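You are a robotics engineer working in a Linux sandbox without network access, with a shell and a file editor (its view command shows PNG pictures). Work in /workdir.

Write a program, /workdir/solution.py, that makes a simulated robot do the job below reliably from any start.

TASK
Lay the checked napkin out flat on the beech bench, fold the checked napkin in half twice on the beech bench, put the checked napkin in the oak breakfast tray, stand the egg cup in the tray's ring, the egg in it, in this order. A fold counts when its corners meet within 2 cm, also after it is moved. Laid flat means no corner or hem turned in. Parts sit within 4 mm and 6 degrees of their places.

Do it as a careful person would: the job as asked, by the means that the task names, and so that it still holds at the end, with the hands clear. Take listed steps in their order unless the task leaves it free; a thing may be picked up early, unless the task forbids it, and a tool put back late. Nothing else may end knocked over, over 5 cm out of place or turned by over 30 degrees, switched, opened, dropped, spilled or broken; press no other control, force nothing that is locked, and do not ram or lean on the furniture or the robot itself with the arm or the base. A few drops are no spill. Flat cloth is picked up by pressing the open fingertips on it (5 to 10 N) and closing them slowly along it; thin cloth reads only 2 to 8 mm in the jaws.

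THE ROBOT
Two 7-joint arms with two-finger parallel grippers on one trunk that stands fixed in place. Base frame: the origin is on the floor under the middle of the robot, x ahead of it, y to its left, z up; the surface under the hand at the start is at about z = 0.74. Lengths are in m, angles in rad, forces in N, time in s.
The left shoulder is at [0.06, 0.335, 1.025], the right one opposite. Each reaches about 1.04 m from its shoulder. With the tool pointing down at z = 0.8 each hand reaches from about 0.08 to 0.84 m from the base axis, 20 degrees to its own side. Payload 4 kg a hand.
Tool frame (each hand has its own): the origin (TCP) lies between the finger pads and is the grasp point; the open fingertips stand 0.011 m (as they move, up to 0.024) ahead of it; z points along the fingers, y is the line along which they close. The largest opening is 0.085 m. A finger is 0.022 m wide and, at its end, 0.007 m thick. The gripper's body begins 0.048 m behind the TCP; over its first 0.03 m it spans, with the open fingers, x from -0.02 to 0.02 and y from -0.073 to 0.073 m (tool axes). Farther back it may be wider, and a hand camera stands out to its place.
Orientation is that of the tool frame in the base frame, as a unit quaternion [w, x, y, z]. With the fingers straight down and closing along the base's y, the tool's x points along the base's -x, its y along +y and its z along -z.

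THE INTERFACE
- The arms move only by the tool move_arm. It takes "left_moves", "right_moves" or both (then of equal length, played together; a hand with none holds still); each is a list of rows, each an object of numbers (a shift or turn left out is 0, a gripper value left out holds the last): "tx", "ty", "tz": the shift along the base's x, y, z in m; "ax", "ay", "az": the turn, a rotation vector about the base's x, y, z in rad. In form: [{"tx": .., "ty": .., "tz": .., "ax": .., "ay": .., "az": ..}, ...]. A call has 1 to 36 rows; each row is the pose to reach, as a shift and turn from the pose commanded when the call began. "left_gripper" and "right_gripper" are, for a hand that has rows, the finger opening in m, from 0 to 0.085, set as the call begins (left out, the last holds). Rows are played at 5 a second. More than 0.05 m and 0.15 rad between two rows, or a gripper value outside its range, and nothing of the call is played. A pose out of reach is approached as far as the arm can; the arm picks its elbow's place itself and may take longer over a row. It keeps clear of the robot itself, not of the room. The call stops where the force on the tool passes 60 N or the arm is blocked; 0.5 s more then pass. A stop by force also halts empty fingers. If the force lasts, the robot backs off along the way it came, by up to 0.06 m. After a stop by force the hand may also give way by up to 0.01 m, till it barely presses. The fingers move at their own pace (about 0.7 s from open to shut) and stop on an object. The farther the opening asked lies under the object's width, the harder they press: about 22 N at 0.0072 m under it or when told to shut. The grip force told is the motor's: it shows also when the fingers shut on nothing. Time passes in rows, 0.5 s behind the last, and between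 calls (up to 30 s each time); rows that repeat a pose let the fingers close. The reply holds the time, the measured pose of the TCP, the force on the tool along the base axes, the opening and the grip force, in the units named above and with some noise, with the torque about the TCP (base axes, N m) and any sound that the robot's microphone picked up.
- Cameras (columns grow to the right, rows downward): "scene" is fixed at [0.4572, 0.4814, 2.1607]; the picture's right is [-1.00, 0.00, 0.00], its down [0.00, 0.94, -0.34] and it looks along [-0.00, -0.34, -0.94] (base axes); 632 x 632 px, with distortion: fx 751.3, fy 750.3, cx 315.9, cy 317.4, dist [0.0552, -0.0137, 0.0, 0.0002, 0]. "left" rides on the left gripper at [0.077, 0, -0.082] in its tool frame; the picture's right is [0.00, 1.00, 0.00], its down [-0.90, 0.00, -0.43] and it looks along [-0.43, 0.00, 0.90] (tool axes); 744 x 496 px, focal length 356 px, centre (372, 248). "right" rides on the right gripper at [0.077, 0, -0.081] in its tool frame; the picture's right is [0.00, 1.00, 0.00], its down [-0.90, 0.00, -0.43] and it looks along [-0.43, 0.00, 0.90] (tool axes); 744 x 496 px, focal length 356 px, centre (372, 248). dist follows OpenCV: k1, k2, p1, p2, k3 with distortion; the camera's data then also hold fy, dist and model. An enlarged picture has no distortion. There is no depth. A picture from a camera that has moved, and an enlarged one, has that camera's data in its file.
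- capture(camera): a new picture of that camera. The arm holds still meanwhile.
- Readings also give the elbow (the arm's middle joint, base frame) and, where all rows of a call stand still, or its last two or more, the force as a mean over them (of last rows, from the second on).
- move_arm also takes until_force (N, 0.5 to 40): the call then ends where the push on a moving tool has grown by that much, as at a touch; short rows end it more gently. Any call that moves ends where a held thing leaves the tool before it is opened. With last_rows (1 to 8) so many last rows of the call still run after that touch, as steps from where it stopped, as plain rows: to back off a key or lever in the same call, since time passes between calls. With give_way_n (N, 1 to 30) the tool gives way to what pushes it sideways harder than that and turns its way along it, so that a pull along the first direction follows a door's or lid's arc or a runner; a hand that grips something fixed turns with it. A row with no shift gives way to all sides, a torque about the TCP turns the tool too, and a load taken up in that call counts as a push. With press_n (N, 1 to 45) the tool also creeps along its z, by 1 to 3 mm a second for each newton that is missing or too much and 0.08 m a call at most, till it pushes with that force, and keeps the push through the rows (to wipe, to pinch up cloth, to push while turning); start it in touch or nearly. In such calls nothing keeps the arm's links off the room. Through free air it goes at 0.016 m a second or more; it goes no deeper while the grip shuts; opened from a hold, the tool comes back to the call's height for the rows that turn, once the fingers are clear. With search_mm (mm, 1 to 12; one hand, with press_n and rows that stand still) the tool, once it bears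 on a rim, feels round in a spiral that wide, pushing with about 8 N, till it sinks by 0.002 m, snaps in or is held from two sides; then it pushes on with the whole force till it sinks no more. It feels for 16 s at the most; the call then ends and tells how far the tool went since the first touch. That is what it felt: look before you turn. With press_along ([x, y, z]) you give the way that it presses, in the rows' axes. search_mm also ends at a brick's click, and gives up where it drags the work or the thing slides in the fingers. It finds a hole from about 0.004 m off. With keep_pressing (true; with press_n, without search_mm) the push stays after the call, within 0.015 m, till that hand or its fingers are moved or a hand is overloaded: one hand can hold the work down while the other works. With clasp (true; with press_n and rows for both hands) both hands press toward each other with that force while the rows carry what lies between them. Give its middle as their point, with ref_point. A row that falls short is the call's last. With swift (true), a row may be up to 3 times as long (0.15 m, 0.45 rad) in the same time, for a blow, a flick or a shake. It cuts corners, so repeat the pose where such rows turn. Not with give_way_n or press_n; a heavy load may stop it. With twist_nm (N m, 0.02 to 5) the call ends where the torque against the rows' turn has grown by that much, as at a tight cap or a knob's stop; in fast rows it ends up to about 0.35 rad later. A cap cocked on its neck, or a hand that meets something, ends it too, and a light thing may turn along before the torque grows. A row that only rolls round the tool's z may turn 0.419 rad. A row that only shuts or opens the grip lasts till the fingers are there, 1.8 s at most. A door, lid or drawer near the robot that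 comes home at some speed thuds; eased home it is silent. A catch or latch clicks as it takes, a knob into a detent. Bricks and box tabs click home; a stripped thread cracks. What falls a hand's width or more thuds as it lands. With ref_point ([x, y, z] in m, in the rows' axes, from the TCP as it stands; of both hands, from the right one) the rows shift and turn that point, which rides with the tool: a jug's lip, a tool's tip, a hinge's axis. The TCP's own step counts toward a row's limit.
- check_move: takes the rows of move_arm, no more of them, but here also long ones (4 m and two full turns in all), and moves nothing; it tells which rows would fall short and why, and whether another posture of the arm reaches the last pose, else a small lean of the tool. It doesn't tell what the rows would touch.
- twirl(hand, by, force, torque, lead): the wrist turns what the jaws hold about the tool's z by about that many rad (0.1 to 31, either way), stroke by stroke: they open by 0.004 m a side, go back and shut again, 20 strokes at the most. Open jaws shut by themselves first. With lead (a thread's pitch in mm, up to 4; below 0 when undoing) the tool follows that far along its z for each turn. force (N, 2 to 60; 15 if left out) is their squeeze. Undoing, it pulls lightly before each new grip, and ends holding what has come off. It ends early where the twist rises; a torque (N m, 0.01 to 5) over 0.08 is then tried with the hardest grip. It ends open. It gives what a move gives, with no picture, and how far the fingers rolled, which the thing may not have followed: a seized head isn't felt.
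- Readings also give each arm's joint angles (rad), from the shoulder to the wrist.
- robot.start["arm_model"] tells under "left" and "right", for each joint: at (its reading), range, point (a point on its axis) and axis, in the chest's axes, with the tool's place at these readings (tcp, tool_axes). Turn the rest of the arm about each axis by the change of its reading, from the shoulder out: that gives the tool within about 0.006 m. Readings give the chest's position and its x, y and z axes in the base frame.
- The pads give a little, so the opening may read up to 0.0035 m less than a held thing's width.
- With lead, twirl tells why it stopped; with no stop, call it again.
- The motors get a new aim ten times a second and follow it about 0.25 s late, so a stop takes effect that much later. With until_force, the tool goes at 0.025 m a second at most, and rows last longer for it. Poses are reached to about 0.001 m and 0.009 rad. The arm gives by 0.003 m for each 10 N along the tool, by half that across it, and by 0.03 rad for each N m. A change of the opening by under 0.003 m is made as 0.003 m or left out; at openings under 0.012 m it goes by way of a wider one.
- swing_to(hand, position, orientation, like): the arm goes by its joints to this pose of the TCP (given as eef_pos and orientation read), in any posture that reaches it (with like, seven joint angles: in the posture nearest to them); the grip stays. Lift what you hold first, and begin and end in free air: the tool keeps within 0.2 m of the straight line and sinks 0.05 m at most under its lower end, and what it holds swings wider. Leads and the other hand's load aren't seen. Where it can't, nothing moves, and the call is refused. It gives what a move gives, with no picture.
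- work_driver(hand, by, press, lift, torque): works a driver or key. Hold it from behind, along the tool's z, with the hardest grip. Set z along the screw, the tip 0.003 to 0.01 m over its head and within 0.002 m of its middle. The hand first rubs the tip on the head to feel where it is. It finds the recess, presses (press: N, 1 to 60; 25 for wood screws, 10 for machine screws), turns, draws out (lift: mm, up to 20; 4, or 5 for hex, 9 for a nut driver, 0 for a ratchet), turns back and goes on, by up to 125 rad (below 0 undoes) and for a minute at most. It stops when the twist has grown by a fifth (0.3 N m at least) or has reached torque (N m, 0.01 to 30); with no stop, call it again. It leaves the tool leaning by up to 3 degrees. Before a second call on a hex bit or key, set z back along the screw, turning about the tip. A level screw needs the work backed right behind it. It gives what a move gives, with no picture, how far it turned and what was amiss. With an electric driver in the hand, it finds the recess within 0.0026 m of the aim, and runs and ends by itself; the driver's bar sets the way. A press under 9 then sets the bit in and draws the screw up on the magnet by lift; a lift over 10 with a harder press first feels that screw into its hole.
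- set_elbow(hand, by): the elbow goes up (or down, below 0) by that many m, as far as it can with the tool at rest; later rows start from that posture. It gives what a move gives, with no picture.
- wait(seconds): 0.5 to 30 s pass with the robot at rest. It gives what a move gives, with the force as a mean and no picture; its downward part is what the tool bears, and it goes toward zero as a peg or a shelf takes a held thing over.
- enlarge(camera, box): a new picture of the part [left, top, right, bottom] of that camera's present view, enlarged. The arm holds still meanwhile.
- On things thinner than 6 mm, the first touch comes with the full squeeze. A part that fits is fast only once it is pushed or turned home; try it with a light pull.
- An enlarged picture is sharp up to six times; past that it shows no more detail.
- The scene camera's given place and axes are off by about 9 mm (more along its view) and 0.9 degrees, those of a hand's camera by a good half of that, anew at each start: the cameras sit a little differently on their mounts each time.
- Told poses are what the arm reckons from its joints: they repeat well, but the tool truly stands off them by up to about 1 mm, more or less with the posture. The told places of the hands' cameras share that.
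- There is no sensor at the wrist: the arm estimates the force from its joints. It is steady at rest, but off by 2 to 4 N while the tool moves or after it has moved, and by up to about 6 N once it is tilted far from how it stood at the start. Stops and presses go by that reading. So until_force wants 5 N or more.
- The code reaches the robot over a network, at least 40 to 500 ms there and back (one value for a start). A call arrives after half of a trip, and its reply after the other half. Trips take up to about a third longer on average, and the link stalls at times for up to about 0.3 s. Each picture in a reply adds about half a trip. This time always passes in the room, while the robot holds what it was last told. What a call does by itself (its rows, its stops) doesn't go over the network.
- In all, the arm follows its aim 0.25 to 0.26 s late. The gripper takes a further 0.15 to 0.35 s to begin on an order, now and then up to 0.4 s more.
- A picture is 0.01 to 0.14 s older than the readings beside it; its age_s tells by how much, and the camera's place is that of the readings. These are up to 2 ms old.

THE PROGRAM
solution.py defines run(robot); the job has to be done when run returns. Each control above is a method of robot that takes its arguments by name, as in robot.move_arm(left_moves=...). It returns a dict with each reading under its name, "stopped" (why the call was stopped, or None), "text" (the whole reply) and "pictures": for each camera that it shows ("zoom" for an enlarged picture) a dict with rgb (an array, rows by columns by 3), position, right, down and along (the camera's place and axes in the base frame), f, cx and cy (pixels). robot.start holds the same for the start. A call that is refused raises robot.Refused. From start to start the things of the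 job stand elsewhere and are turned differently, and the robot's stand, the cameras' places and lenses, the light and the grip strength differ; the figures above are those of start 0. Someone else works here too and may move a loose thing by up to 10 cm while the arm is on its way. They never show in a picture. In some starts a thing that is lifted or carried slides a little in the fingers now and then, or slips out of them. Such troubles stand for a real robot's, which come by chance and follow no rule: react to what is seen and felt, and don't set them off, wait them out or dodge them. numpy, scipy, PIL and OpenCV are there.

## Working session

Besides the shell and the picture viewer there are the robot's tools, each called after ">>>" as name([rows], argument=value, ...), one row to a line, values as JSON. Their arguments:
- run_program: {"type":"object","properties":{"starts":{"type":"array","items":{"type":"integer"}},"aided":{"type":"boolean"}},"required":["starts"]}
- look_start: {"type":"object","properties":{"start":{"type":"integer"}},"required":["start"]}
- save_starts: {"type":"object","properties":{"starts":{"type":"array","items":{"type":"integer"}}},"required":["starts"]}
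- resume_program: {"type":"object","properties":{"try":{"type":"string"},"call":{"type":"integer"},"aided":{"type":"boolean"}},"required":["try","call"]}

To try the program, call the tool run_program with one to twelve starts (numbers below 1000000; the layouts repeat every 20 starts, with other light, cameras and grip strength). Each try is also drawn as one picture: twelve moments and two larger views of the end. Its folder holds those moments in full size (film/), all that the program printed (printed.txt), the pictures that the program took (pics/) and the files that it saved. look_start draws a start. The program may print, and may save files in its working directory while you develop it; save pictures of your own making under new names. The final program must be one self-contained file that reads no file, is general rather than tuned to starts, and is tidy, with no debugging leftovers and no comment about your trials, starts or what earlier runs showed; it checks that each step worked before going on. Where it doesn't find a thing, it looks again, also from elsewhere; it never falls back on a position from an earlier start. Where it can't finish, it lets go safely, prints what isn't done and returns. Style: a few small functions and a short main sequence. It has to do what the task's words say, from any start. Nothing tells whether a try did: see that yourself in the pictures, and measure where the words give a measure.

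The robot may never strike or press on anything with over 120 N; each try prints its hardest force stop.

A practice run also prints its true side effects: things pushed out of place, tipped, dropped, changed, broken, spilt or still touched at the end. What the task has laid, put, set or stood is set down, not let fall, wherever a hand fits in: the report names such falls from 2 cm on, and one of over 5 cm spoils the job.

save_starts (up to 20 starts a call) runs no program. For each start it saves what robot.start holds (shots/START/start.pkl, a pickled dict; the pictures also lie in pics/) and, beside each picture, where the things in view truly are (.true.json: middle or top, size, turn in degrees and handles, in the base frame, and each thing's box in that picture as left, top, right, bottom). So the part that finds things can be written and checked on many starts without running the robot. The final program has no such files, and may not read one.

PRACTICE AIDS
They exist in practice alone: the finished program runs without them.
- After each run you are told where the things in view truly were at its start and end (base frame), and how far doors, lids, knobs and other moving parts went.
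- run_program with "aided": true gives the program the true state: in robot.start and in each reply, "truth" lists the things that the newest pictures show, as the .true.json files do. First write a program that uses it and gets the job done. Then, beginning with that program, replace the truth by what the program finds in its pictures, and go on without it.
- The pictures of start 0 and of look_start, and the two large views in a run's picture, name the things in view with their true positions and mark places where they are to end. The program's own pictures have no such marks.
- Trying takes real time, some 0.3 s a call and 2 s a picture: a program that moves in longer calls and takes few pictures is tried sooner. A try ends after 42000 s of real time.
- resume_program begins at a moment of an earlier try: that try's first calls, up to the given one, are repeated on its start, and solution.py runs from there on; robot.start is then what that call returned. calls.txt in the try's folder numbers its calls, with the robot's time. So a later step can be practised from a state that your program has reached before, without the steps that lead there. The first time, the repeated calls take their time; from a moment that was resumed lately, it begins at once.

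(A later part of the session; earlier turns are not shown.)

```bash
cd /workdir; cat dev/p1_vision.py
```

```text
"""Spread and fold the napkin, lay it in the tray, then set the egg cup in its ring and the egg in the cup."""
from collections import namedtuple

import cv2
import numpy as np
from scipy import ndimage
from scipy.optimize import least_squares
from scipy.spatial.transform import Rotation

HANDS = ('left', 'right')
SIDE = {'left': 1, 'right': -1}
BENCH = 0.74                    # height of the bench top
NAPKIN = 0.374                  # side of the napkin as it lies
CHECK = 0.03                    # period of its stripes
HEM = 0.01                      # width of the stripe along each hem
TRAY = np.array([0.32, 0.244, 0.762])      # length and width inside the rim, and the rim's height
TRAY_FLOOR = 0.746
RIM = 0.008                     # thickness of the tray's rim
BOARD = np.array([0.11, 0.2, 0.75])
OPEN = 0.085                    # widest opening of the jaws
TIP = 0.024                     # how far the shut fingertips stand ahead of the TCP


# ---------------------------------------------------------------- geometry

def unit(angle):
    return np.array([np.cos(angle), np.sin(angle)])


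def bearing(v):
    return np.arctan2(v[1], v[0])


def wrap(angle, mid=0.0, period=2 * np.pi):
    return mid + (angle - mid + period / 2) % period - period / 2


def norm(v):
    return np.linalg.norm(v, axis=-1)


def along(v):
    return v / norm(v)[..., None]


def left_of(v):
    return v[..., ::-1] * [-1, 1]


def lifted(xy, z):
    xy = np.asarray(xy, float)
    return np.concatenate([xy, np.broadcast_to(z, xy.shape[:-1])[..., None]], -1)


# ---------------------------------------------------------------- pictures

def axes(pic):
    return np.array([pic['right'], pic['down'], pic['along']])


def project(pic, points):
    q = (points - pic['position']) @ axes(pic).T
    return q[..., :2] / np.maximum(q[..., 2:], 1e-3) * pic['f'] + [pic['cx'], pic['cy']]


def pixels(image, px):
    return ndimage.map_coordinates(image, [px[..., 1] - 0.5, px[..., 0] - 0.5], order=1, mode='nearest')


def remounted(pic, fix):
    """The picture with its camera shifted by fix[:3] and turned by fix[3:], in the camera's own axes."""
    right, down, ahead = Rotation.from_rotvec(fix[3:] @ axes(pic)).apply(axes(pic))
    return dict(pic, position=pic['position'] + fix[:3] @ axes(pic), right=right, down=down, along=ahead)


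def mount_error(pic, to_base):
    """How a hand camera truly sits, from the edges of the open finger pads in its picture."""
    edges = [((0.0111, 0.0438, -0.022), (0.0111, 0.0438, 0.008), (0, 1, 0)),
             ((-0.0111, 0.0425, -0.019), (-0.0111, 0.0425, 0.007), (-1, 0, 0)),
             ((-0.007, 0.0425, 0.011), (0.007, 0.0425, 0.011), (0, 0, 1))]
    model = np.array([np.linspace((a, n), (b, n), 14) * [1, s, 1] for s in (1, -1) for a, b, n in edges])
    points = to_base(model[:, :, 0].reshape(-1, 3))
    px = project(pic, points)
    normal = along(left_of(np.gradient(px.reshape(6, -1, 2), axis=1).reshape(-1, 2)))
    brighter = project(pic, to_base((model[:, :, 0] + 0.001 * model[:, :, 1]).reshape(-1, 3))) - px
    normal *= np.sign(np.sum(normal * brighter, 1))[:, None]
    grey = pic['rgb'].astype(np.float32).mean(-1)
    shifts = np.mgrid[-12:12.1:0.75, -12:12.1:0.75, -24:25:2].reshape(3, -1).T / 1000
    q, n = project(pic, points[::2] - (shifts @ axes(pic))[:, None]), 2.5 * normal[::2]
    soft = cv2.GaussianBlur(np.log(grey + 4), (0, 0), 1.5)
    fix = np.r_[shifts[np.argmax(np.tanh(3 * (pixels(soft, q + n) - pixels(soft, q - n))).mean(1))], 0, 0, 0]
    grey, n = cv2.GaussianBlur(grey, (0, 0), 0.7), normal[:, None]
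    for reach in (4, 2.5):
        q = project(remounted(pic, fix), points)[:, None] + np.arange(-reach, reach, 0.1)[:, None] * n
        found = q[np.arange(len(q)), np.argmax(pixels(grey, q + n) - pixels(grey, q - n), 1)]
        fix = least_squares(lambda f: np.r_[np.sum((project(remounted(pic, f), points) - found) * normal, 1), f[3:] / 0.004],
                            fix, loss='soft_l1', f_scale=0.5, x_scale=1e-3).x
    return fix


def past_fingers(pic, to_base, opening=OPEN):
    """Mask of the pixels that the fingers leave free."""
    free, shut = np.ones(pic['rgb'].shape[:2], np.uint8), 1 - opening / OPEN
    sections = [(0.0125, 0.0125, 0.0415, 0.052), (-0.005, 0.013, 0.0415, 0.059), (-0.04, 0.02, 0.0415, 0.078)]
    for side in (1, -1):
        box = np.array([(s * x, side * (y - 0.0415 * shut), z + 0.013 * shut) for z, x, *ys in sections for y in ys for s in (1, -1)])
        cv2.fillConvexPoly(free, cv2.convexHull(project(pic, to_base(box)).astype(np.int32)), 0)
    free[int(project(pic, to_base(np.array([0.0, 0, -0.018])))[1]):] = 0
    return free


class Top:
    """A picture redrawn as seen from straight above, on the plane at height z: rows run along x, columns along y."""

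    def __init__(self, pic, centre, half, z=BENCH + 0.002, res=0.001):
        self.res, self.origin = res, np.asarray(centre[:2]) - half
        n = int(2 * half / res)
        px = project(pic, lifted(self.xy(np.mgrid[:n, :n].transpose(1, 2, 0)), z)).astype(np.float32) - 0.5
        self.seen = cv2.remap(pic['free'], px, None, cv2.INTER_NEAREST) > 0
        self.seen[[0, -1]] = self.seen[:, [0, -1]] = False
        self.rgb = cv2.remap(np.ascontiguousarray(pic['rgb']), px, None, cv2.INTER_LINEAR, borderMode=cv2.BORDER_REPLICATE)
        self.log = np.log(cv2.GaussianBlur(self.rgb.astype(np.float32), (0, 0), 0.8) + 4)
        r, g, b = self.log.transpose(2, 0, 1)
        self.red, self.tan, self.light = r - g, g - b, (r + g + b) / 3

    def xy(self, ij):
        return self.origin + np.asarray(ij) * self.res

    def at(self, image, xy):
        ij = (xy - self.origin) / self.res
        return ndimage.map_coordinates(image.astype(np.float32), [ij[..., 0], ij[..., 1]], order=1, mode='nearest')


def blur(image, sigma):
    return cv2.GaussianBlur(image.astype(np.float32), (0, 0), sigma)


def disc(radius):
    return cv2.getStructuringElement(cv2.MORPH_ELLIPSE, (2 * max(1, round(radius)) + 1,) * 2)


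def grow(mask, radius):
    return cv2.dilate(mask.astype(np.uint8), disc(radius)) > 0


def shrink(mask, radius):
    return cv2.erode(mask.astype(np.uint8), disc(radius)) > 0


def biggest(mask, weight):
    labels, n = ndimage.label(mask)
    return labels == 1 + np.argmax(ndimage.sum(weight, labels, range(1, n + 1))) if n else mask


# ---------------------------------------------------------------- seeing the napkin

Corner = namedtuple('Corner', 'xy back ahead index match')    # back and ahead: its two sides, going anticlockwise
Hem = namedtuple('Hem', 'ends ways sense clean')              # a stretch from a corner on, its ways run anticlockwise


def napkin_mask(top):
    mm = 0.001 / top.res
    lit = top.seen & (top.light > 3.2)
    if not lit.any():
        return None
    redder = top.red - top.tan
    checks = lit & (redder > max(0.5, np.percentile(redder[lit], 20) + 0.6)) & (top.red > 0.55)
    checks = grow(shrink(checks, 1.5 * mm), 1.5 * mm)
    near = biggest(grow(checks, 24 * mm), checks)
    checks &= near
    if checks.sum() < 600 * mm * mm:
        return None
    core = shrink(grow(checks, 24 * mm), 25 * mm)
    cloth = np.median(top.tan[core])
    around = grow(near, 15 * mm) & ~near & top.seen & (top.tan > cloth + 0.12)
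    wood = np.median(top.tan[around]) if around.any() else cloth + 0.3
    sure = near & top.seen & (blur(top.tan, 1.5 * mm) < cloth + 0.25 * (wood - cloth)) | core
    sure = biggest(grow(shrink(sure, 2 * mm), 2 * mm), checks)
    rim = grow(sure, 8 * mm) & ~grow(sure, 3 * mm) & top.seen
    wood = (blur(np.minimum(top.tan, wood) * rim, 8 * mm) + 0.01 * wood) / (blur(rim, 8 * mm) + 0.01)
    mask = grow(sure, 6 * mm) & top.seen & (top.tan < (cloth + wood) / 2) | shrink(sure, 2 * mm)
    mask &= grow(shrink(mask, 2 * mm), 3 * mm)
    return ndimage.binary_fill_holes(biggest(mask, checks))


def outline(top, mask):
    """The mask's border, anticlockwise, one point a millimetre."""
    c = max(cv2.findContours(mask.astype(np.uint8), cv2.RETR_EXTERNAL, cv2.CHAIN_APPROX_NONE)[0], key=len)[:, 0, ::-1]
    c = ndimage.gaussian_filter1d(top.xy(c), 1.5, axis=0, mode='wrap')
    if np.sum(left_of(c) * np.roll(c, -1, 0)) < 0:
        c = c[::-1]
    c = c - 0.5 * top.res * left_of(along(np.roll(c, -2, 0) - np.roll(c, 2, 0) + 1e-9))
    c = np.vstack([c, c[:1]])
    s = np.r_[0, np.cumsum(norm(np.diff(c, axis=0)))]
    return np.stack([np.interp(np.arange(0, s[-1], 0.001), s, k) for k in c.T], 1)


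def stripes(depth):
    """The pattern at a depth from a hem: 1 in the hem's own colour, -1 in the other."""
    return np.clip(2 * np.sin((HEM - depth) * 2 * np.pi / CHECK), -1, 1)


def standard(v):
    v = v - v.mean(-1, keepdims=True)
    return v / (norm(v)[..., None] + 1e-6)


class Cloth:
    """The napkin in one picture: its outline, its corners and its stripes."""

    def __init__(self, top, mask):
        self.top, self.mask, self.dye = top, mask, np.exp(-top.red)
        self.edge = outline(top, mask)
        self.centre = (self.edge.min(0) + self.edge.max(0)) / 2
        self.whole = top.seen[grow(mask, 10)].all()
        self.area = mask.sum() * top.res ** 2
        n = len(self.edge)
        back, ahead = along(np.roll(self.edge, 30, 0) - self.edge), along(np.roll(self.edge, -30, 0) - self.edge)
        bend = np.where(np.sum(left_of(ahead) * back, 1) > 0, np.sum(back * ahead, 1), -1)
        tips = [i for i in range(n) if bend[i] > -0.65 and bend[i] == bend[np.arange(i - 25, i + 26) % n].max()]
        in_sight = shrink(top.seen, 7)
        self.tips = [self.corner_at(i) for i in tips if top.at(in_sight, self.piece(i - 30, i + 30)).all()]
        self.way = along(ndimage.gaussian_filter1d(self.edge, 12, axis=0, order=1, mode='wrap'))
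        depth = np.arange(0.002, 0.033, 0.001)
        band = top.at(self.dye, self.edge[:, None] + depth[:, None] * left_of(self.way)[:, None])
        self.hemlike = standard(ndimage.uniform_filter1d(band, 30, axis=0, mode='wrap')) @ standard(stripes(depth))

    def piece(self, i, j):
        return self.edge[np.arange(i, j) % len(self.edge)]

    def corner_at(self, i):
        """A tip of the outline, and how well its stripes match those at a true corner."""
        sides = self.piece(i - 42, i - 6)[::-1], self.piece(i + 7, i + 43)
        back, ahead = (along(np.polyfit(np.arange(36), s, 1)[0]) for s in sides)
        lengths = np.linalg.lstsq(np.stack([back, -ahead], 1), sides[1].mean(0) - sides[0].mean(0), rcond=None)[0]
        xy = sides[0].mean(0) + lengths[0] * back
        u, v = np.mgrid[0.003:0.048:0.0015, 0.003:0.048:0.0015].reshape(2, -1)
        grid = xy + u[:, None] * back + v[:, None] * ahead
        if norm(xy - self.edge[i]) > 0.012:
            return Corner(self.edge[i], back, ahead, i, 0.0)
        dye = standard(self.top.at(self.dye, grid))
        return Corner(xy, back, ahead, i, np.sqrt(2) * min(abs(dye @ standard(stripes(d))) for d in (u, v)))

    def promise(self, tip):
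        """How likely a tip is a free corner: true to the pattern, crisp and far out."""
        offsets = [(self.piece(tip.index + i, tip.index + i + 35) - tip.xy) @ left_of(side) for i, side in ((-35, tip.back), (0, tip.ahead))]
        return tip.match - min(0.5, 250 * np.sqrt(np.mean(np.square(offsets)))) + 12 * norm(tip.xy - self.edge.mean(0))

    def hem_match(self, a, b):
        """How well the stripes along the outline from corner a to corner b match a hem, at the worst place."""
        match = self.hemlike[np.arange(a.index + 30, a.index + (b.index - a.index) % len(self.edge) - 30) % len(self.edge)]
        return max(match.min(), -match.max()) if len(match) > 70 else 0.0

    def hems(self):
        """The long stretches of hem that run straight from a tip."""
        found = []
        for tip in self.tips:
            for sense, side in ((1, tip.ahead), (-1, tip.back)):
                i = (tip.index + sense * np.arange(40, 345)) % len(self.edge)
                match = self.hemlike[i] * np.sign(self.hemlike[i[0]])
                n = np.argmin(np.r_[(match > 0.3) & (sense * self.way[i] @ side > 0.8), False])
                if n < 190 or match[:n].mean() < 0.62:
                    continue
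                ways = self.way[i[0]], self.way[i[n - 15]]
                end = self.edge[i[n - 1]] + 0.015 * sense * ways[1]
                mate = self.tip_near(end, 0.03) if n > 280 else None
                found.append(Hem((tip.xy, mate.xy if mate else end), ways, sense, tip.match + (mate.match if mate else 0)))
        return found

    def four_tips(self):
        """The tips at the corners of the box; None if one is lacking."""
        tips = [self.tip_near(xy, 0.05) for xy in self.box()]
        return tips if all(tips) else None

    def box(self):
        """The corners of the least rectangle round the outline, anticlockwise from the near left one."""
        box = cv2.boxPoints(cv2.minAreaRect(self.edge.astype(np.float32))).astype(float)
        return np.array(sorted(box, key=lambda xy: wrap(bearing(xy - box.mean(0)), 1.5 * np.pi)))

    def tip_near(self, xy, reach):
        return min((t for t in self.tips if norm(t.xy - xy) < reach), key=lambda t: norm(t.xy - xy), default=None)

    def stripe_phase(self, xy, direction, depths=(0.008, 0.038)):
        """Distance from xy, a point on the outline, along its direction to the nearest middle of a red stripe."""
        s = np.arange(-0.04, 0.0401, 0.001)
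        band = xy + s[:, None, None] * direction + np.arange(*depths, 0.001)[:, None] * left_of(direction)
        weight = np.exp(-0.5 * (s / 0.015) ** 2)[:, None] * self.top.at(shrink(self.mask & self.top.seen, 2), band)
        k = np.broadcast_to(2 * np.pi / CHECK * s[:, None], weight.shape)
        rows = np.concatenate([np.stack([np.cos(k), np.sin(k)], -1), np.broadcast_to(np.eye(k.shape[1]), k.shape + k.shape[1:])], -1)
        root = np.sqrt(weight).ravel()
        c = np.linalg.lstsq(rows.reshape(root.size, -1) * root[:, None], -self.top.at(self.dye, band).ravel() * root, rcond=None)[0]
        return bearing(c) * CHECK / (2 * np.pi)


def see_napkin(pic, centre, half, res=0.001):
    top = Top(pic, centre, half, res=res)
    mask = napkin_mask(top)
    return None if mask is None else Cloth(top, mask)


# ---------------------------------------------------------------- seeing the tray and the board

Frame = namedtuple('Frame', 'xy turn match')


def rectangle(size, frame):
    ex = unit(frame.turn)
    return frame.xy + np.array([(1, 1), (-1, 1), (-1, -1), (1, -1)]) * size[:2] / 2 @ np.array([ex, left_of(ex)])


def depth_in(size, frame, xy):
    """How far a point lies inside a rectangle; below 0 outside it."""
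    return cv2.pointPolygonTest(rectangle(size, frame).astype(np.float32), tuple(map(float, xy)), True)


def find_rectangle(pic, size, centre, half, step):
    """Where the light steps up (or down, below 0) going out over all four sides of a rectangle of this size."""
    best = Frame(np.asarray(centre, float), 0.0, 0.0)
    for res, turns in ((0.003, np.arange(-0.7, 0.71, 0.035)), (0.001, np.arange(-0.035, 0.036, 0.007))):
        top = Top(pic, best.xy, half, size[2], res)
        light = np.where(top.seen, top.light, np.nan)
        a, b, n = round(size[0] / 2 / res), round(size[1] / 2 / res), len(light)
        found = []
        for turn in best.turn + turns:
            warp = cv2.getRotationMatrix2D((n / 2, n / 2), -np.degrees(turn), 1)
            gx, gy = np.tanh(np.nan_to_num(np.gradient(cv2.warpAffine(light, warp, (n, n), borderValue=np.nan))) / step)
            gx, gy = ndimage.uniform_filter1d(gx, 2 * b, 1), ndimage.uniform_filter1d(gy, 2 * a, 0)
            score = (gx[2 * a:, b:-b] - gx[:-2 * a, b:-b] + gy[a:-a, 2 * b:] - gy[a:-a, :-2 * b]) / 4
            i, j = (np.unravel_index(np.argmax(score), score.shape) + np.array([a, b]) - n / 2) * res
            found.append(Frame(top.xy(n / 2) + i * unit(turn) + j * left_of(unit(turn)), turn, float(score.max())))
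        best, half = max(found, key=lambda f: f.match), max(size[:2]) / 2 + 0.02
    return best


# ---------------------------------------------------------------- seeing the round things

# level: height of the widest circle over the foot; hue: weights of the red, tan and light by which it stands out;
# hold: height of the fingertips on it; early: how much too soon the hand may be stopped when it is set in its place
Round = namedtuple('Round', 'name radius level hue hold early')
CUP = Round('egg cup', 0.025, 0.042, (-0.5, -0.5, 0), 0.022, 0.004)
EGG = Round('egg', 0.0215, 0.026, (2, 0.7, 0.15), 0.016, 0.009)
RING = Round('ring', 0.03, 0.01, (-0.6, 0.6, 0.15), None, None)
Circle = namedtuple('Circle', 'xy match')


def find_circle(pic, thing, centre, half, floor):
    """The middle of a round thing that stands at height floor: where its hue steps down all round."""
    for res, gap, step in ((0.0015, 0.003, 0.05), (0.0004, 0.0012, 0.15)):
        top = Top(pic, centre, half + thing.radius + gap, floor + thing.level, res)
        hue = blur(np.dot(np.stack([top.red, top.tan, top.light], -1), thing.hue), 0.0006 / res)
        hue[~top.seen | grow(shrink(top.red - top.tan > 0.45, 0.002 / res), 0.008 / res)] = np.nan
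        ways = unit(np.arange(48) * np.pi / 24).T
        steps = (np.subtract(*(np.roll(hue, np.rint(-r / res * way).astype(int), (0, 1)) for r in (thing.radius - gap, thing.radius + gap)))
                 for way in ways)
        edge = int((thing.radius + gap) / res)
        score = sum(np.nan_to_num(np.tanh(s / step)) for s in steps)[edge:-edge, edge:-edge] / len(ways)
        centre = top.xy(np.add(np.unravel_index(np.argmax(score), score.shape), edge))
        match, half = score.max() if res > 0.001 else match, 0.004
    return Circle(centre, match)
```

```bash
cd /workdir; cat dev/p2_arms.py; cat dev/p4_egg.py
```

```text
# ---------------------------------------------------------------- moving the arms

class Trouble(Exception):
    """A step did not go as planned."""


def pose(xy, height, heading=0.0, lean=(0, 0)):
    """Place of the shut fingertips over the bench, bearing of the camera's side, and the fingers' lean to x and y."""
    return np.array([xy[0], xy[1], BENCH + height, heading, *lean], float)


def raised(p, by):
    return p + [0, 0, by, 0, 0, 0]


def moved(p, by):
    return p + [by[0], by[1], 0, 0, 0, 0]


def attitude(p):
    return Rotation.from_rotvec([p[5], -p[4], 0]) * Rotation.from_euler('xz', [np.pi, p[3]])


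def behind(p, distance):
    return p[:3] - distance * attitude(p).apply([0, 0, 1])


def shoulder(hand):
    return np.array([0.06, SIDE[hand] * 0.335, 1.025])


def reaches(hand, p, margin=0.0):
    return 0.235 + margin < norm(behind(p, TIP + 0.31) - shoulder(hand)) < 0.71 - margin


def leaned(hand, p, way=None):
    """The pose, with the fingers leaning (only along way, if given) as far as the arm's reach needs."""
    way = along(p[:2] - shoulder(hand)[:2]) if way is None else way
    tries = (p + [0, 0, 0, 0, *(sign * lean * way)] for lean in np.arange(0, 1.1, 0.02) for sign in (1, -1))
    return next((q for q in tries if reaches(hand, q)), p)


def round_shoulder(hand, a, b):
    """A pose half-way from a to b; where that way passes too near the shoulder, one that leads round it."""
    way = np.linspace(a, b, 21)
    wrists = np.array([behind(p, TIP + 0.31) for p in way]) - shoulder(hand)
    i = np.argmin(norm(wrists))
    return moved(way[i], (0.27 - norm(wrists[i, :2])) * along(wrists[i, :2])) if norm(wrists[i]) < 0.234 else way[10]


def easy(hand, xy, heading, period=2 * np.pi):
    """The heading, as the wrist takes it with the least twist."""
    return wrap(heading, bearing(xy - shoulder(hand)[:2]) - 0.3 * SIDE[hand], period)


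def above(xy, height):
    """A pose from which the hand's camera looks down on xy; it keeps back from the wall shelf."""
    x = min(xy[0] - 0.07, 0.5)
    return pose((x, xy[1]), height, 0, (0.28 + (xy[0] - 0.07 - x) / (height + 0.15), 0))


def parked(hand):
    return pose((0.42, SIDE[hand] * 0.48), 0.28)


class Arms:
    """Both arms and their cameras, worked by poses."""

    def __init__(self, robot):
        self.robot, self.reply = robot, robot.start
        self.aim = {h: self.pose(h) for h in HANDS}
        self.grip = {h: OPEN for h in HANDS}
        self.mount = {h: mount_error(robot.start['pictures'][h], self.to_base(h)) for h in HANDS}
        for hand in HANDS:
            if self.reply[hand + '_joint angles'][2] > 0:
                self.swing(hand, parked(hand))

    def attitude(self, hand):
        return Rotation.from_quat(np.roll(self.reply[hand + '_orientation'], -1))

    def to_base(self, hand):
        return lambda points: self.attitude(hand).apply(points) + self.reply[hand + '_eef_pos']

    def pose(self, hand):
        down = self.attitude(hand).apply([0, 0, 1])
        p = np.r_[self.to_base(hand)([0, 0, TIP]), 0, np.arccos(np.clip(-down[2], -1, 1)) * unit(bearing(down))]
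        forearm = bearing(behind(p, TIP + 0.31) - self.reply[hand + '_elbow'])
        heading = -(attitude(p).inv() * self.attitude(hand)).as_rotvec()[2]
        p[3] = wrap(heading, forearm - SIDE[hand] * self.reply[hand + '_joint angles'][6])
        return p

    def opening(self, hand):
        return self.reply[hand + '_opening']

    def holds(self, hand):
        return self.opening(hand) > self.grip[hand] + (0.0015 if self.grip[hand] else 0.0007)

    def row(self, hand, p):
        shift = behind(p, TIP) - behind(self.aim[hand], TIP)
        turn = (attitude(p) * attitude(self.aim[hand]).inv()).as_rotvec()
        return dict(zip(('tx', 'ty', 'tz', 'ax', 'ay', 'az'), np.r_[shift, turn].tolist()))

    def play(self, paths, grip=None, **mode):
        if grip is not None:
            self.grip.update({h: float(grip) for h in paths})
            mode.update({h + '_gripper': float(grip) for h in paths})
        for i in range(0, len(next(iter(paths.values()))), 36):
            self.reply = self.robot.move_arm(**{h + '_moves': [self.row(h, p) for p in path[i:i + 36]]
                                                for h, path in paths.items()}, **mode)
            self.aim.update({h: raised(self.pose(h), -0.0003 * mode.get('press_n', 0)) for h in paths})
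            if 'until_force' in mode:
                return
            if self.reply['stopped']:
                raise Trouble(self.reply['stopped'])
            for hand, path in paths.items():
                goal = path[:i + 36][-1]
                if 'press_n' not in mode and norm(self.aim[hand][:3] - goal[:3]) > 0.012 + 0.25 * (goal[2] - BENCH):
                    raise Trouble('a hand fell short of its place')

    def go(self, goals, grip=None, step=0.045, rest=0, **mode):
        """Move each hand named in goals in straight lines through its poses."""
        ways = {h: np.array([self.aim[h]] + [leaned(h, p) for p in np.atleast_2d(g)]) for h, g in goals.items()}
        legs = np.diff(list(ways.values()), axis=1)
        turning = abs(legs[..., 3]) + norm(legs[..., 4:])
        rows = np.maximum((norm(legs[..., :3]) + TIP * norm(legs[..., 4:])) / step, turning / 0.145).max(0)
        marks = np.r_[0, np.cumsum(np.maximum(1, np.ceil(rows)))]
        times = np.arange(1, marks[-1] + 1 + rest)
        self.play({h: np.stack([np.interp(times, marks, k) for k in way.T], 1) for h, way in ways.items()}, grip, **mode)

    def still(self, hands, rows=1, grip=None, **mode):
        self.play({h: [self.aim[h]] * rows for h in hands}, grip, **mode)

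    def lift(self, hands, by, grip=None, step=0.025):
        self.go({h: raised(self.aim[h], by) for h in hands}, grip, step)

    def travel(self, goals, grip=OPEN):
        """Go through free air: rise first, keep off the shoulder, and come down only at the end."""
        def route(hand, start, goal):
            level = max(min(start[2], goal[2]), BENCH + 0.1)
            a, b = (raised(p, max(0, level - p[2])) for p in (start, goal))
            return [a, round_shoulder(hand, a, b), b, goal]
        self.go({h: route(h, self.aim[h], p) for h, p in goals.items()}, grip, rest=1)

    def swing(self, hand, p):
        """Go to a pose by the joints, into the usual posture."""
        like = [-0.15, 0.3, -0.5, 1.55, 0.15, 1.33, -SIDE[hand] * p[3] - 0.3]
        self.reply = self.robot.swing_to(hand=hand, position=behind(p, TIP).tolist(), like=list(map(float, like)),
                                         orientation=np.roll(attitude(p).as_quat(), 1).tolist())
        self.aim[hand] = self.pose(hand)

    def look(self, hand):
        pic = remounted(self.robot.capture(camera=hand)['pictures'][hand], self.mount[hand])
        return dict(pic, free=past_fingers(pic, self.to_base(hand), self.opening(hand)))

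    def look_at(self, xy, height, hand=None):
        """A picture of a place on the bench, with the other hand out of the way."""
        hand = hand or ('left' if xy[1] > 0.02 else 'right')
        self.travel({h: above(xy, height) if h == hand else parked(h) for h in HANDS})
        return self.look(hand)


# ---------------------------------------------------------------- the egg cup and the egg

CLEAR = 0.072                   # height over the bench at which a carried thing's foot clears the egg
SEEN = 0.8                      # match from which a circle is believed
IN_CUP = TRAY_FLOOR + 0.02      # height of the egg's foot in the cup


def floor_at(site, xy):
    return BOARD[2] if depth_in(BOARD, site.board, xy) > -0.003 else TRAY_FLOOR if depth_in(TRAY, site.tray, xy) > 0 else BENCH


def search(arms, site, thing, guess):
    """Roughly where a round thing stands; where it is not near the guess, the rest of the bench is looked over."""
    for xy in (guess, site.board.xy, site.middle, site.tray.xy, site.board.xy + (0.2, 0), site.board.xy + (0, -0.15)):
        seen = find_circle(arms.look_at(xy, 0.24), thing, xy, 0.2, floor_at(site, xy))
        if seen.match > SEEN:
            return seen.xy
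    raise Trouble(f'the {thing.name} is not in sight')


def standing_back(p):
    """The pose from which the camera looks nearly straight down on what is under p."""
    return moved(p, -(0.055 + 0.04 * norm(p[4:])) * unit(p[3]))


def stance(hand, xy, lean):
    """A pose over xy with this lean, from which the hand can look and go down; None if it has none."""
    for heading in bearing(xy - shoulder(hand)[:2]) + SIDE[hand] * np.array([0, -0.5, 0.5, -1, 1, -1.5]):
        p = pose(xy, CLEAR + 0.028, heading, lean * unit(heading))
        if all(reaches(hand, q, 0.012) for q in (p, raised(p, -CLEAR), standing_back(p))):
            return p


def carrier(start, goal):
    """The hand that can carry a thing upright from start to goal with the least lean, and that lean."""
    for lean in np.arange(0, 0.8, 0.03):
        for hand in HANDS:
            if all(stance(hand, xy, lean) is not None for xy in (start, goal)):
                return hand, lean
    raise Trouble('no hand reaches both places')


def sight(arms, hand, p, thing, floor):
    """Where a round thing near p stands, as seen from straight above."""
    for _ in range(3):
        arms.travel({hand: standing_back(p)}, None)
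        seen = find_circle(arms.look(hand), thing, p[:2], 0.11, floor)
        if seen.match < SEEN:
            break
        if norm(seen.xy - p[:2]) < 0.015:
            return seen.xy
        p = np.r_[seen.xy, p[2:]]
    raise Trouble(f'the {thing.name} is not where it was')


def grasp(arms, site, hand, p, thing):
    """Take the thing near p and lift it; gives the height of the fingertips over its foot."""
    arms.travel({h: standing_back(p) if h == hand else parked(h) for h in HANDS})
    xy = sight(arms, hand, p, thing, floor_at(site, p[:2]))
    floor, hold, width = floor_at(site, xy), thing.hold + 0.011 * norm(p[4:]), 2 * thing.radius
    low = np.r_[xy, floor + hold, p[3:]]
    if not reaches(hand, low):
        raise Trouble(f'the {thing.name} was moved')
    arms.go({hand: np.r_[xy, p[2:]]}, width + 0.021, rest=2)
    arms.go({hand: low}, until_force=9)
    seen = find_circle(arms.look(hand), thing, xy, 0.03, floor)
    if norm(arms.aim[hand][:3] - low[:3]) > 0.005 or seen.match < 0.4 or norm(seen.xy - xy) > 0.007:
        raise Trouble(f'the {thing.name} is not between the fingers')
    arms.go({hand: low}, width + 0.008)
    arms.still([hand], 3, width - 0.008)
    arms.go({hand: [raised(low, 0.02), raised(low, BENCH + CLEAR - floor)]}, step=0.02)
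    if not arms.holds(hand):
        raise Trouble(f'the {thing.name} is not in the hand')
    return hold


def lower(arms, hand, xy, height):
    """Lower the held thing at xy until it is borne. Gives how far over that height the fingertips then stand."""
    low = np.r_[xy, height, arms.aim[hand][3:]]
    arms.go({hand: [np.r_[xy, arms.aim[hand][2:]], raised(low, 0.028)]}, step=0.02, rest=2)
    arms.go({hand: raised(low, -0.01)}, step=0.003, until_force=5)
    return arms.aim[hand][2] - height


def let_go(arms, hand):
    width = arms.opening(hand)
    for more in (0.004, 0.018):
        arms.still([hand], 2, min(OPEN, width + more))
    arms.lift([hand], 0.08)


def set_aside(arms, site):
    """Bring the hands up, and stand what one of them holds at the free place. Gives that place, if one did."""
    arms.go({h: raised(p, max(0, BENCH + 0.1 - p[2])) for h, p in arms.aim.items()}, step=0.025)
    xy = site.middle - (0.08, 0)
    for hand in filter(arms.holds, HANDS):
        arms.travel({hand: np.r_[xy, arms.aim[hand][2:]]}, None)
        lower(arms, hand, xy, BENCH + 0.02)
        let_go(arms, hand)
        return xy


def stand_in(arms, site, thing, holder, goal, foot, known=None):
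    """Stand the thing in its holder near goal. Gives where the hand let go of it.

    `known` is such a place for the holder itself; it is truer than sight as long as the two agree.
    """
    start = site.board.xy
    for _ in range(6):
        try:
            start = search(arms, site, thing, start)
            hand, lean = carrier(start, goal)
            hold = grasp(arms, site, hand, stance(hand, start, lean), thing)
            over = stance(hand, goal, lean)
            goal = sight(arms, hand, over, holder, TRAY_FLOOR)
            if not arms.holds(hand):
                raise Trouble(f'the {thing.name} slipped')
            xy = known if known is not None and norm(known - goal) < 0.004 else goal
            if lower(arms, hand, xy, foot + hold) > thing.early:
                raise Trouble(f'the {thing.name} is borne too high')
            placed, start = arms.aim[hand][:2], goal
            let_go(arms, hand)
            if norm(sight(arms, hand, np.r_[goal, over[2:]], thing, foot) - goal) > 0.006:
                raise Trouble(f'the {thing.name} does not sit in the {holder.name}')
            return placed
        except Trouble as trouble:
            print(f'placing the {thing.name}:', trouble)
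            aside = set_aside(arms, site)
            start = start if aside is None else aside
    raise Trouble(f'the {thing.name} would not go into the {holder.name}')
```

```bash
cd /workdir; cat dev/p3_napkin.py; cat dev/x19.py
```

```text
# ---------------------------------------------------------------- the bench

def locate(arms, name, size, step, guess, hand):
    """Find the tray or the board, looking from other places where the first picture doesn't show it well."""
    seen = Frame(np.array(guess), 0.0, 0.0)
    for shift in ((0, 0), None, (0, 0.2), (0, -0.2), (0.2, 0), (0, 0.45), (0, -0.45)):
        xy = seen.xy if shift is None else np.add(guess, shift)
        seen = find_rectangle(arms.look_at(xy, 0.44, hand), size, xy, 0.42, step)
        if seen.match > 0.6:
            return seen
    raise Trouble(f'the {name} is not in sight')


class Site:
    """The tray, the board, and the free place between them where the napkin is spread."""

    def __init__(self, arms):
        self.tray = locate(arms, 'tray', TRAY, 0.07, (0.45, 0.36), 'left')
        self.board = locate(arms, 'egg board', BOARD, -0.05, (0.42, -0.26), 'right')
        tray, board = rectangle(TRAY, self.tray), rectangle(BOARD, self.board)
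        self.y = (tray[:, 1].min() - RIM + board[:, 1].max()) / 2
        self.near = max(0.32, tray[:, 0].min() - 0.01)
        self.middle = np.array([self.near + NAPKIN / 2, self.y])
        self.past_board = board[:, 0].max()

    def room(self, xy):
        """The least distance from a point to the tray and the board."""
        return -max(depth_in(TRAY + 2 * RIM, self.tray, xy), depth_in(BOARD, self.board, xy))

    def napkin_place(self):
        return self.tray.xy + 0.038 * unit(self.tray.turn)


# ---------------------------------------------------------------- handling cloth

# Ways of laying down what two hands hold: distance still to go, height, and lean of the fingers along the way.
TRIANGLE = [(0.34, 0.356, 0), (0.32, 0.296, 0), (0.05, 0.036, 0), (0, 0.012, 0)]
CURTAIN = np.array([(0.43, 0.39, -0.75), (0.425, 0.36, -0.75), (0.35, 0.315, -0.6), (0.09, 0.065, -0.1), (0.02, 0.02, 0)])
HALVES = np.array([(0.27, 0.215, 0), (0.27, 0.176, 0), (0.18, 0.141, -0.1), (0.085, 0.086, -0.2), (0.005, 0.016, -0.4), (0, 0.006, -0.4)])
QUARTERS = np.array([(0.24, 0.2, 0), (0.24, 0.158, 0), (0.16, 0.126, -0.1), (0.075, 0.077, -0.3), (0.005, 0.02, -0.6), (0, 0.012, -0.6)])


def survey(arms, site, guess, height=0.46):
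    """The whole napkin, in one picture if it can be had."""
    cloth = None
    for xy in (guess, None, site.middle, site.middle + (0.15, -0.35), site.tray.xy):
        if xy is None and cloth is None:
            continue
        pic = arms.look_at(cloth.centre if xy is None else xy, height)
        wide = see_napkin(pic, site.middle, 0.7, 0.003)
        cloth = wide and see_napkin(pic, wide.centre, 0.36)
        if cloth and (cloth.whole or xy is None):
            return cloth
        height = 0.48
    if cloth is None:
        raise Trouble('the napkin is not in sight')
    return cloth


def spot(hand, xy, heading, period=2 * np.pi):
    """A pose just over the cloth, with both fingertips equally high."""
    heading = easy(hand, xy, heading, period)
    return leaned(hand, pose(xy, 0.004, heading), unit(heading))


def can_pinch(site, hand, p):
    tips = p[:2] + np.outer([-0.027, 0.027], left_of(unit(p[3])))
    return reaches(hand, p) and norm(p[4:]) < 0.5 and min(map(site.room, tips)) > 0.018


def close_look(arms, spots):
    """Bring the open hands over their spots; gives the napkin as each of them sees it from there."""
    arms.travel({h: raised(spots[h], 0.11) if h in spots else arms.aim[h] for h in HANDS})
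    views = {h: see_napkin(arms.look(h), p[:2], 0.13) for h, p in spots.items()}
    if not all(views.values()):
        raise Trouble('the napkin is not where it was')
    return views


def shut(arms, hands, opening, toward=None):
    """Shut the jaws slowly while they press on the cloth.

    With `toward` (a direction for each hand), the finger on that side stays where it is and the other comes to it.
    """
    arms.still(hands, 4, press_n=9)
    for share in (2 / 3, 1 / 3, 0):
        arms.play({h: [moved(arms.aim[h], s * opening * toward[h]) for s in (1 / 12, 1 / 6)] if toward else [arms.aim[h]] for h in hands},
                  share * opening, press_n=9)


def pinch(arms, spots, opening, rise=0.03):
    """Gather the cloth between the fingertips and lift it a little."""
    arms.travel({h: raised(p, 0.03) for h, p in spots.items()}, opening)
    arms.go(spots)
    shut(arms, spots, opening)
    arms.lift(spots, rise, 0.0, 0.015)
    if not all(map(arms.holds, spots)):
        raise Trouble('a pinch took no cloth')


def unpinch(arms, opening, outward):
    """Open the jaws while they press, which draws the gathered cloth flat again, each hand going its way outward."""
    arms.still(HANDS, 4, press_n=6)
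    for share in (1 / 2, 1):
        arms.play({h: [moved(arms.aim[h], s * opening * outward[h]) for s in (0, 1 / 8, 1 / 4)] for h in HANDS}, share * opening, press_n=6)
    arms.lift(HANDS, 0.05)


def drape(arms, end, way, path, span=None):
    """Lift what both hands hold, turn it across `way`, and lay it down so that the held edge comes to `end`."""
    start = dict(arms.aim)
    line, middle = start['left'][:2] - start['right'][:2], (start['left'][:2] + start['right'][:2]) / 2
    turn = wrap(bearing(left_of(way)) - bearing(line), 0, np.pi)
    top, (_, peak, tilt) = end - path[0][0] * way, path[0]
    rising = [(0, 0.3), (0, 0.9), (0.1, 1)] if span is None else [(0.1, 0.37), (0.4, 0.66), (0.7, 0.85)]
    steps = [(middle + s * (top - middle), up * peak, s * tilt, s) for s, up in rising]
    steps += [(end - ahead * way, height, lean, 1) for ahead, height, lean in path]

    def poses(hand):
        splay = start[hand][4:] @ along(line) if norm(line) < 0.22 else 0
        for xy, height, lean, share in steps:
            across = unit(bearing(line) + share * turn)
            half = (norm(line) + share * ((span or norm(line)) - norm(line))) / 2
            yield pose(xy + SIDE[hand] * half * across, height, start[hand][3] + share * turn, lean * way + splay * across)
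    arms.go({h: list(poses(h))[:4] for h in HANDS}, step=0.04, rest=3)
    if V.get('hang'): R.enlarge(camera='scene', box=[230, 150, 430, 350]); rel('hangs', arms)
    if not all(map(arms.holds, HANDS)):
        raise Trouble('the napkin slipped')
    arms.go({h: list(poses(h))[4:] for h in HANDS}, step=0.03)


def release(arms, hands):
    arms.still(hands, 1, 0.04)
    arms.lift(hands, 0.05)


def set_down(arms, site):
    """Bring whatever the hands still hold of the napkin down to the free place, and let go."""
    holding = [h for h in HANDS if arms.holds(h)]
    idle = [h for h in HANDS if h not in holding]
    if idle:
        arms.lift(idle, 0.05, OPEN)
        arms.travel({h: parked(h) for h in idle})
    if holding and max(arms.aim[h][2] for h in holding) < BENCH + 0.045:
        arms.go({h: pose(arms.aim[h], 0.012, arms.aim[h][3], arms.aim[h][4:]) for h in holding})
    elif holding:
        shift = site.middle - np.mean([arms.aim[h][:2] for h in holding], 0)
        arms.go({h: [raised(arms.aim[h], 0.06), pose(arms.aim[h][:2] + shift, arms.aim[h][2] - BENCH + 0.06, arms.aim[h][3]),
                     pose(arms.aim[h][:2] + shift + (0.1, 0), 0.03, arms.aim[h][3])] for h in holding})
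    if holding:
        release(arms, holding)


# ---------------------------------------------------------------- spreading the napkin

def corner_spot(tip):
    inward = along(tip.back + tip.ahead)
    return spot('right', tip.xy + 0.037 * inward, bearing(inward), np.pi), bearing(-inward)


def open_out(arms, site, cloth):
    """Hang the napkin by a corner, draw it out on the bench, take it near its tail too, and lay it out as a triangle."""
    tips = [t for t in cloth.tips if can_pinch(site, 'right', corner_spot(t)[0])]
    if not tips:
        return fetch(arms, site, cloth)
    p, outward = corner_spot(max(tips, key=lambda t: cloth.promise(t) - 6 * norm(t.xy - (site.near, site.y))))
    arms.travel({'left': parked('left'), 'right': raised(p, 0.11)})
    pinch(arms, {'right': p}, 0.045)
    heading = min((-np.pi / 2, np.pi / 2), key=lambda a: abs(wrap(a + np.pi / 2 - p[3] + outward)))
    x, y = site.past_board + 0.145, min(site.y + 0.115, 0.1)
    arms.go({'right': [raised(p, 0.16), pose((x, y), 0.5, heading, (0.4, 0.45))]}, rest=2)
    arms.go({'right': [pose((x, y - 0.06), 0.43, heading, (0.3, 0.35)), pose((x + 0.02, y - 0.5), 0.06, heading)]}, step=0.04)
    pinch(arms, {'left': tail_spot(arms, (x - 0.03, y - 0.08))}, 0.05)
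    span = norm(arms.aim['left'][:2] - arms.aim['right'][:2]) - 0.005
    drape(arms, np.array([site.near + 0.355, site.y - 0.115]), unit(0), TRIANGLE, span)
    release(arms, HANDS)


def tail_spot(arms, near):
    """A spot on the far edge of the drawn-out napkin, a hand's width from its tail."""
    arms.travel({'left': above(near, 0.32)})
    view = see_napkin(arms.look('left'), near, 0.25)
    if view is None or not arms.holds('right'):
        raise Trouble('the napkin slipped')
    i = np.argmax(norm(view.edge - arms.aim['right'][:2])) - 105
    edge = view.piece(i - 20, i + 21)
    way = along(edge[-1] - edge[0])
    return spot('left', edge.mean(0) + 0.003 * left_of(way), bearing(way), np.pi)


def fetch(arms, site, cloth):
    """Draw the napkin by its body to the free place, where its corners can be had."""
    inside = cloth.top.xy(np.argwhere(shrink(cloth.mask, 15))[::200])
    options = [(h, spot(h, xy, 0, np.pi)) for h in HANDS for xy in inside]
    options = [(h, p) for h, p in options if can_pinch(site, h, p) or reaches(h, p) and depth_in(TRAY, site.tray, p[:2]) > 0.06]
    if not options:
        raise Trouble('the napkin is out of reach')
    hand, p = max(options, key=lambda o: site.room(o[1][:2]) - 2 * norm(o[1][:2] - cloth.centre) - norm(o[1][4:]))
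    arms.travel({h: raised(p, 0.11) if h == hand else parked(h) for h in HANDS})
    arms.go({hand: raised(p, 0.04)}, 0.06)
    arms.go({hand: p}, until_force=8)
    pinch(arms, {hand: arms.aim[hand]}, 0.06)
    arms.lift([hand], 0.25, step=0.045)
    set_down(arms, site)


Hold = namedtuple('Hold', 'spots way shift full merit')


V = dict(pinch='across', end='press', splay=0.45, inset=0.004)
NIP = 0.032                     # opening of the jaws for the pinch at a corner


def hem_holds(site, cloth):
    """The ways in which both hands can take a hem near its ends."""
    for hem in cloth.hems():
        length = norm(hem.ends[1] - hem.ends[0])
        a, b, turn = {'across': (0.013, 0.028, 0), 'diag': (0.0215, 0.0215, np.pi / 4), 'along': (0.028, 0.013, np.pi / 2)}[V['pinch']]
        places = [(xy + a * sense * way + b * left_of(way), bearing(sense * way) - sense * turn + np.pi * (length < 0.27), left_of(way))
                  for xy, way, sense in zip(hem.ends, hem.ways, (hem.sense, -hem.sense))]
        for side in (1, -1):
            (left, _, inward), (right, _, _) = places[::side]
            line = left - right
            spots = {h: spot(h, xy, heading, 2 * np.pi if turn < 1 else np.pi) for h, (xy, heading, _) in zip(HANDS, places[::side])}
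            if line[1] > 0.01 and all(can_pinch(site, h, p) for h, p in spots.items()):
                full = length > 0.335
                yield Hold(spots, np.sign(inward @ left_of(line)), side * max(0, NAPKIN - length) / 2, full,
                           hem.clean + 2 * full + 10 * min(length, 0.36) + line[1])


def hang_flat(arms, site, hold):
    """Lift the napkin by a hem and lay it down like a curtain, the same face up."""
    pinch(arms, hold.spots, NIP)
    span = norm(hold.spots['left'][:2] - hold.spots['right'][:2]) - {'across': 0.003, 'diag': 0.024, 'along': 0.032}[V['pinch']]
    way = np.array([hold.way, 0])
    drape(arms, site.middle + (NAPKIN / 2 - 0.03) * way + (0, hold.shift), way, CURTAIN * [1, 1, hold.way < 0], span)
    jaws = {h: left_of(unit(arms.aim[h][3])) for h in HANDS}
    outward = {h: jaws[h] * np.sign(jaws[h] @ (way + (0, SIDE[h]))) for h in HANDS}
    ends = {h: pose(arms.aim[h][:2] + 0.02 * way, 0.003, arms.aim[h][3]) for h in HANDS}
    if V['end'] == 'press':
        arms.go({h: [raised(moved(p, 0.012 * way), 0.012), moved(p, 0.012 * (way - outward[h]))] for h, p in ends.items()}, step=0.015)
        unpinch(arms, NIP + 0.008, outward)
    else:
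        arms.go({h: p + np.r_[0, 0, 0.007, 0, 0.6 * outward[h]] for h, p in ends.items()})
        arms.still(HANDS, 1, 0.014)
        arms.go({h: raised(moved(arms.aim[h], -0.03 * outward[h]), 0.035) for h in HANDS}, step=0.015)


def smoothing_strokes(site, cloth):
    """For a napkin that lies nearly flat: strokes that bring its two worst corners to where they belong.

    Each first goes inward, which rolls out a hem that is turned under, and then outward, which draws the cloth flat.
    """
    tips = cloth.four_tips()
    if not tips or cloth.area < 0.85 * NAPKIN ** 2:
        return None
    a, b, c, d = max((tips, tips[2:] + tips[:2]), key=lambda t: t[2].match + t[3].match + 20 * norm(t[2].xy - t[3].xy))
    if min(c.match, d.match) < 0.55 or norm(c.xy - d.xy) < 0.965 * NAPKIN:
        return None
    way = along(d.xy - c.xy)
    strokes = {}
    for hand, (tip, mate, sideways) in zip(HANDS, sorted([(a, d, -way), (b, c, way)], key=lambda t: -t[0].xy[1])):
        inward = np.array([sideways, -left_of(way)])
        corner = mate.xy + NAPKIN * left_of(way)
        lack = inward @ (tip.xy - corner)
        start = tip.xy + (0.008, 0.008) @ inward
        turn = start + np.clip(2.4 * (lack - 0.003), 0, 0.055) @ inward
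        end = corner + (0.005, 0.005) @ inward
        strokes[hand] = [spot(hand, xy, bearing(way), np.pi) for xy in (start, turn, end)]
        if norm(lack) > 0.075 or min(site.room(start), site.room(end)) < 0.014:
            return None
    return strokes


def smooth(arms, strokes):
    arms.travel({h: raised(s[0], 0.03) for h, s in strokes.items()}, 0.0)
    arms.go({h: s[0] for h, s in strokes.items()})
    arms.still(strokes, 3, press_n=4)
    arms.go({h: [moved(arms.aim[h], p - s[0]) for p in (s[1], s[1], s[2])] for h, s in strokes.items()}, step=0.012, press_n=4)
    arms.lift(strokes, 0.05)


def lies_flat(cloth):
    tips = cloth.four_tips()
    if not tips or min(t.match for t in tips) < 0.55:
        return False
    xy = np.array([t.xy for t in tips])
    return (abs(norm(xy - np.roll(xy, 1, 0)) / NAPKIN - 1).max() < 0.03 and abs(norm(xy[0] - xy[2]) - norm(xy[1] - xy[3])) < 0.014
            and min(cloth.hem_match(a, b) for a, b in zip(tips, tips[1:] + tips[:1])) > 0.3)


def spread(arms, site, cloth, steps):
    """One more step toward a flat napkin; `steps` names those before it, and this one is added."""
    strokes = smoothing_strokes(site, cloth)
    hold = max(hem_holds(site, cloth), key=lambda h: h.merit, default=None)
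    hung = [step for step in steps if step != 'smooth']
    if strokes and steps[-2:] != ['smooth'] * 2:
        steps.append('smooth')
        smooth(arms, strokes)
    elif hold and (hold.full or hung[-2:] != ['part hem'] * 2) and (len(hung) < 5 or 'corner' in hung[-5:]):
        steps.append('hem' if hold.full else 'part hem')
        hang_flat(arms, site, hold)
    else:
        steps.append('corner')
        open_out(arms, site, cloth)


# ---------------------------------------------------------------- folding the napkin

GATHER = 0.039                  # opening of the jaws for the pinch that starts a fold
INSET = 0.016                   # from an edge to the middle of a finger that pinches it


def edge_near(view, xy, inward):
    """The point of the outline that lies from xy along `inward`."""
    edge = view.edge[norm(view.edge - xy) < 0.032]
    if not len(edge):
        raise Trouble('an edge is not where it was')
    return xy + np.median((edge - xy) @ inward) * inward


def middle_spots(arms, site, cloth, edges):
    """Spots at two opposite edges, on the line between the stripes that halves them; the jaws shut along the edges."""
    spots, reds, ways = {}, {}, {h: along(b.xy - a.xy) for h, (a, b) in edges.items()}
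    near = norm(edges['left'][0].xy - edges['right'][1].xy) < 0.25
    for hand, (a, b) in edges.items():
        way, middle = ways[hand], (a.xy + b.xy) / 2
        spots[hand] = spot(hand, middle + INSET * left_of(way), bearing(-left_of(way)), np.pi * (1 + near))
        reds[hand] = cloth.stripe_phase(middle, way) * way
        if not can_pinch(site, hand, spots[hand]):
            raise Trouble('the napkin lies out of reach')
    to_red = CHECK / 4 * np.sign((reds['left'] + reds['right']) @ way) * way
    spots = {h: moved(p, reds[h] - to_red) + np.r_[0, 0, 0, 0, 0.06 * near * left_of(ways[h])] for h, p in spots.items()}
    for hand, view in close_look(arms, spots).items():
        way, inward = ways[hand], left_of(ways[hand])
        xy = edge_near(view, spots[hand][:2], inward)
        spots[hand][:2] = xy + view.stripe_phase(xy + to_red, way) * way + INSET * inward
    return spots


def fold_once(arms, site, cloth):
    """Lift the flat napkin by the middles of two hems and lay it down doubled, the fold at the near side."""
    near_left, near_right, far_right, far_left = cloth.four_tips()
    pinch(arms, middle_spots(arms, site, cloth, {'left': (far_left, near_left), 'right': (near_right, far_right)}), GATHER)
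    drape(arms, np.array([0.41, site.y]), unit(np.pi), HALVES)
    release(arms, HANDS)


def gather(arms, spots, openings):
    """Press the open fingertips on the cloth and bring them together through these openings."""
    arms.go({h: raised(p, 0.012) for h, p in spots.items()}, openings[0], rest=2)
    arms.go(spots)
    arms.still(spots, 4, press_n=9)
    for opening in openings[1:]:
        arms.still(spots, 1, opening, press_n=9)


def fold_again(arms, site, cloth):
    """Lift the doubled napkin by the middles of its fold and of its two hems, and lay it down doubled again.

    The fingers at the hems lean: their corners then bite deep enough to take the lower layer along.
    """
    near_left, near_right, far_right, far_left = cloth.four_tips()
    spots = middle_spots(arms, site, cloth, {'left': (far_right, far_left), 'right': (near_left, near_right)})
    inward = along(spots['left'][:2] - spots['right'][:2]); K0 = K()
    spots['right'] += np.r_[V['inset'] * inward, 0.005, 0, V['splay'] * inward]
    gather(arms, spots, (0.04, 0.03, 0.02))
    gather(arms, spots, (0.058, 0.042, 0.028, 0.016, 0))
    arms.lift(HANDS, 0.03, step=0.015); zoom(['right']); tell('up', arms, K0)
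    if not all(map(arms.holds, HANDS)):
        raise Trouble('a pinch took no cloth')
    drape(arms, np.array([site.napkin_place()[0], min(site.y + 0.07, 0.13)]), unit(np.pi / 2), QUARTERS)
    arms.still(HANDS, 1, 0.03)
    arms.go({h: [raised(moved(arms.aim[h], (0, a)), b) for a, b in ((0.02, 0.004), (0.045, 0.03), (0.05, 0.08))] for h in HANDS}, step=0.02)


def lies_folded(cloth, size, slack):
    """Whether the napkin fills a rectangle of this size, with at most `slack` sticking out."""
    box = cloth.box()
    sides = norm(box[[3, 1]] - box[0])
    excess = sides - size
    return cloth.whole and excess.max() < slack and excess.min() > -0.03 and cloth.area > 0.9 * sides.prod()

def run(robot):
    arms, site = resumed(robot)
    cloth = survey(arms, site, site.middle)
    if cloth.area > 0.7 * NAPKIN ** 2:
        fold_once(arms, site, cloth)
        cloth = survey(arms, site, np.array([0.5, site.y]), 0.36)
    rel('fold 1')
    nl, nr, fr, fl = cloth.four_tips()
    b, e = along(nl.xy - nr.xy), along(nr.xy - fr.xy)
    p = spot('left', nr.xy + 0.019 * b - 0.016 * e, bearing(e))
    arms.travel({'left': raised(p, 0.1), 'right': parked('right')})
    pinch(arms, {'left': p}, 0.044); zoom(['left'])
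    k = fr.xy
    arms.travel({'right': pose(k + (0, -0.08), 0.14, np.pi / 2, (0, 0.9))})
    print('K', mm(k))
    for s, ahead, h in ((0.15, 0.03, 0.075), (0.09, 0.04, 0.135), (0.0, 0.05, 0.175), (0, 0.055, 0.205), (0, 0.03, 0.22), (0, 0.0, 0.22), (-0.04, 0.0, 0.22)):
        q = pose(k + s * e + ahead * b, h, p[3])
        arms.go({'left': q}, step=0.02, rest=2); arms.look('right')
        print(f'[{R.n}]', mm([s, ahead, h]), mm(K() - np.r_[arms.aim['left'][:2], BENCH]), arms.opening('left'))
        if h > 0.2: R.enlarge(camera='scene', box=[180, 110, 400, 330])
```

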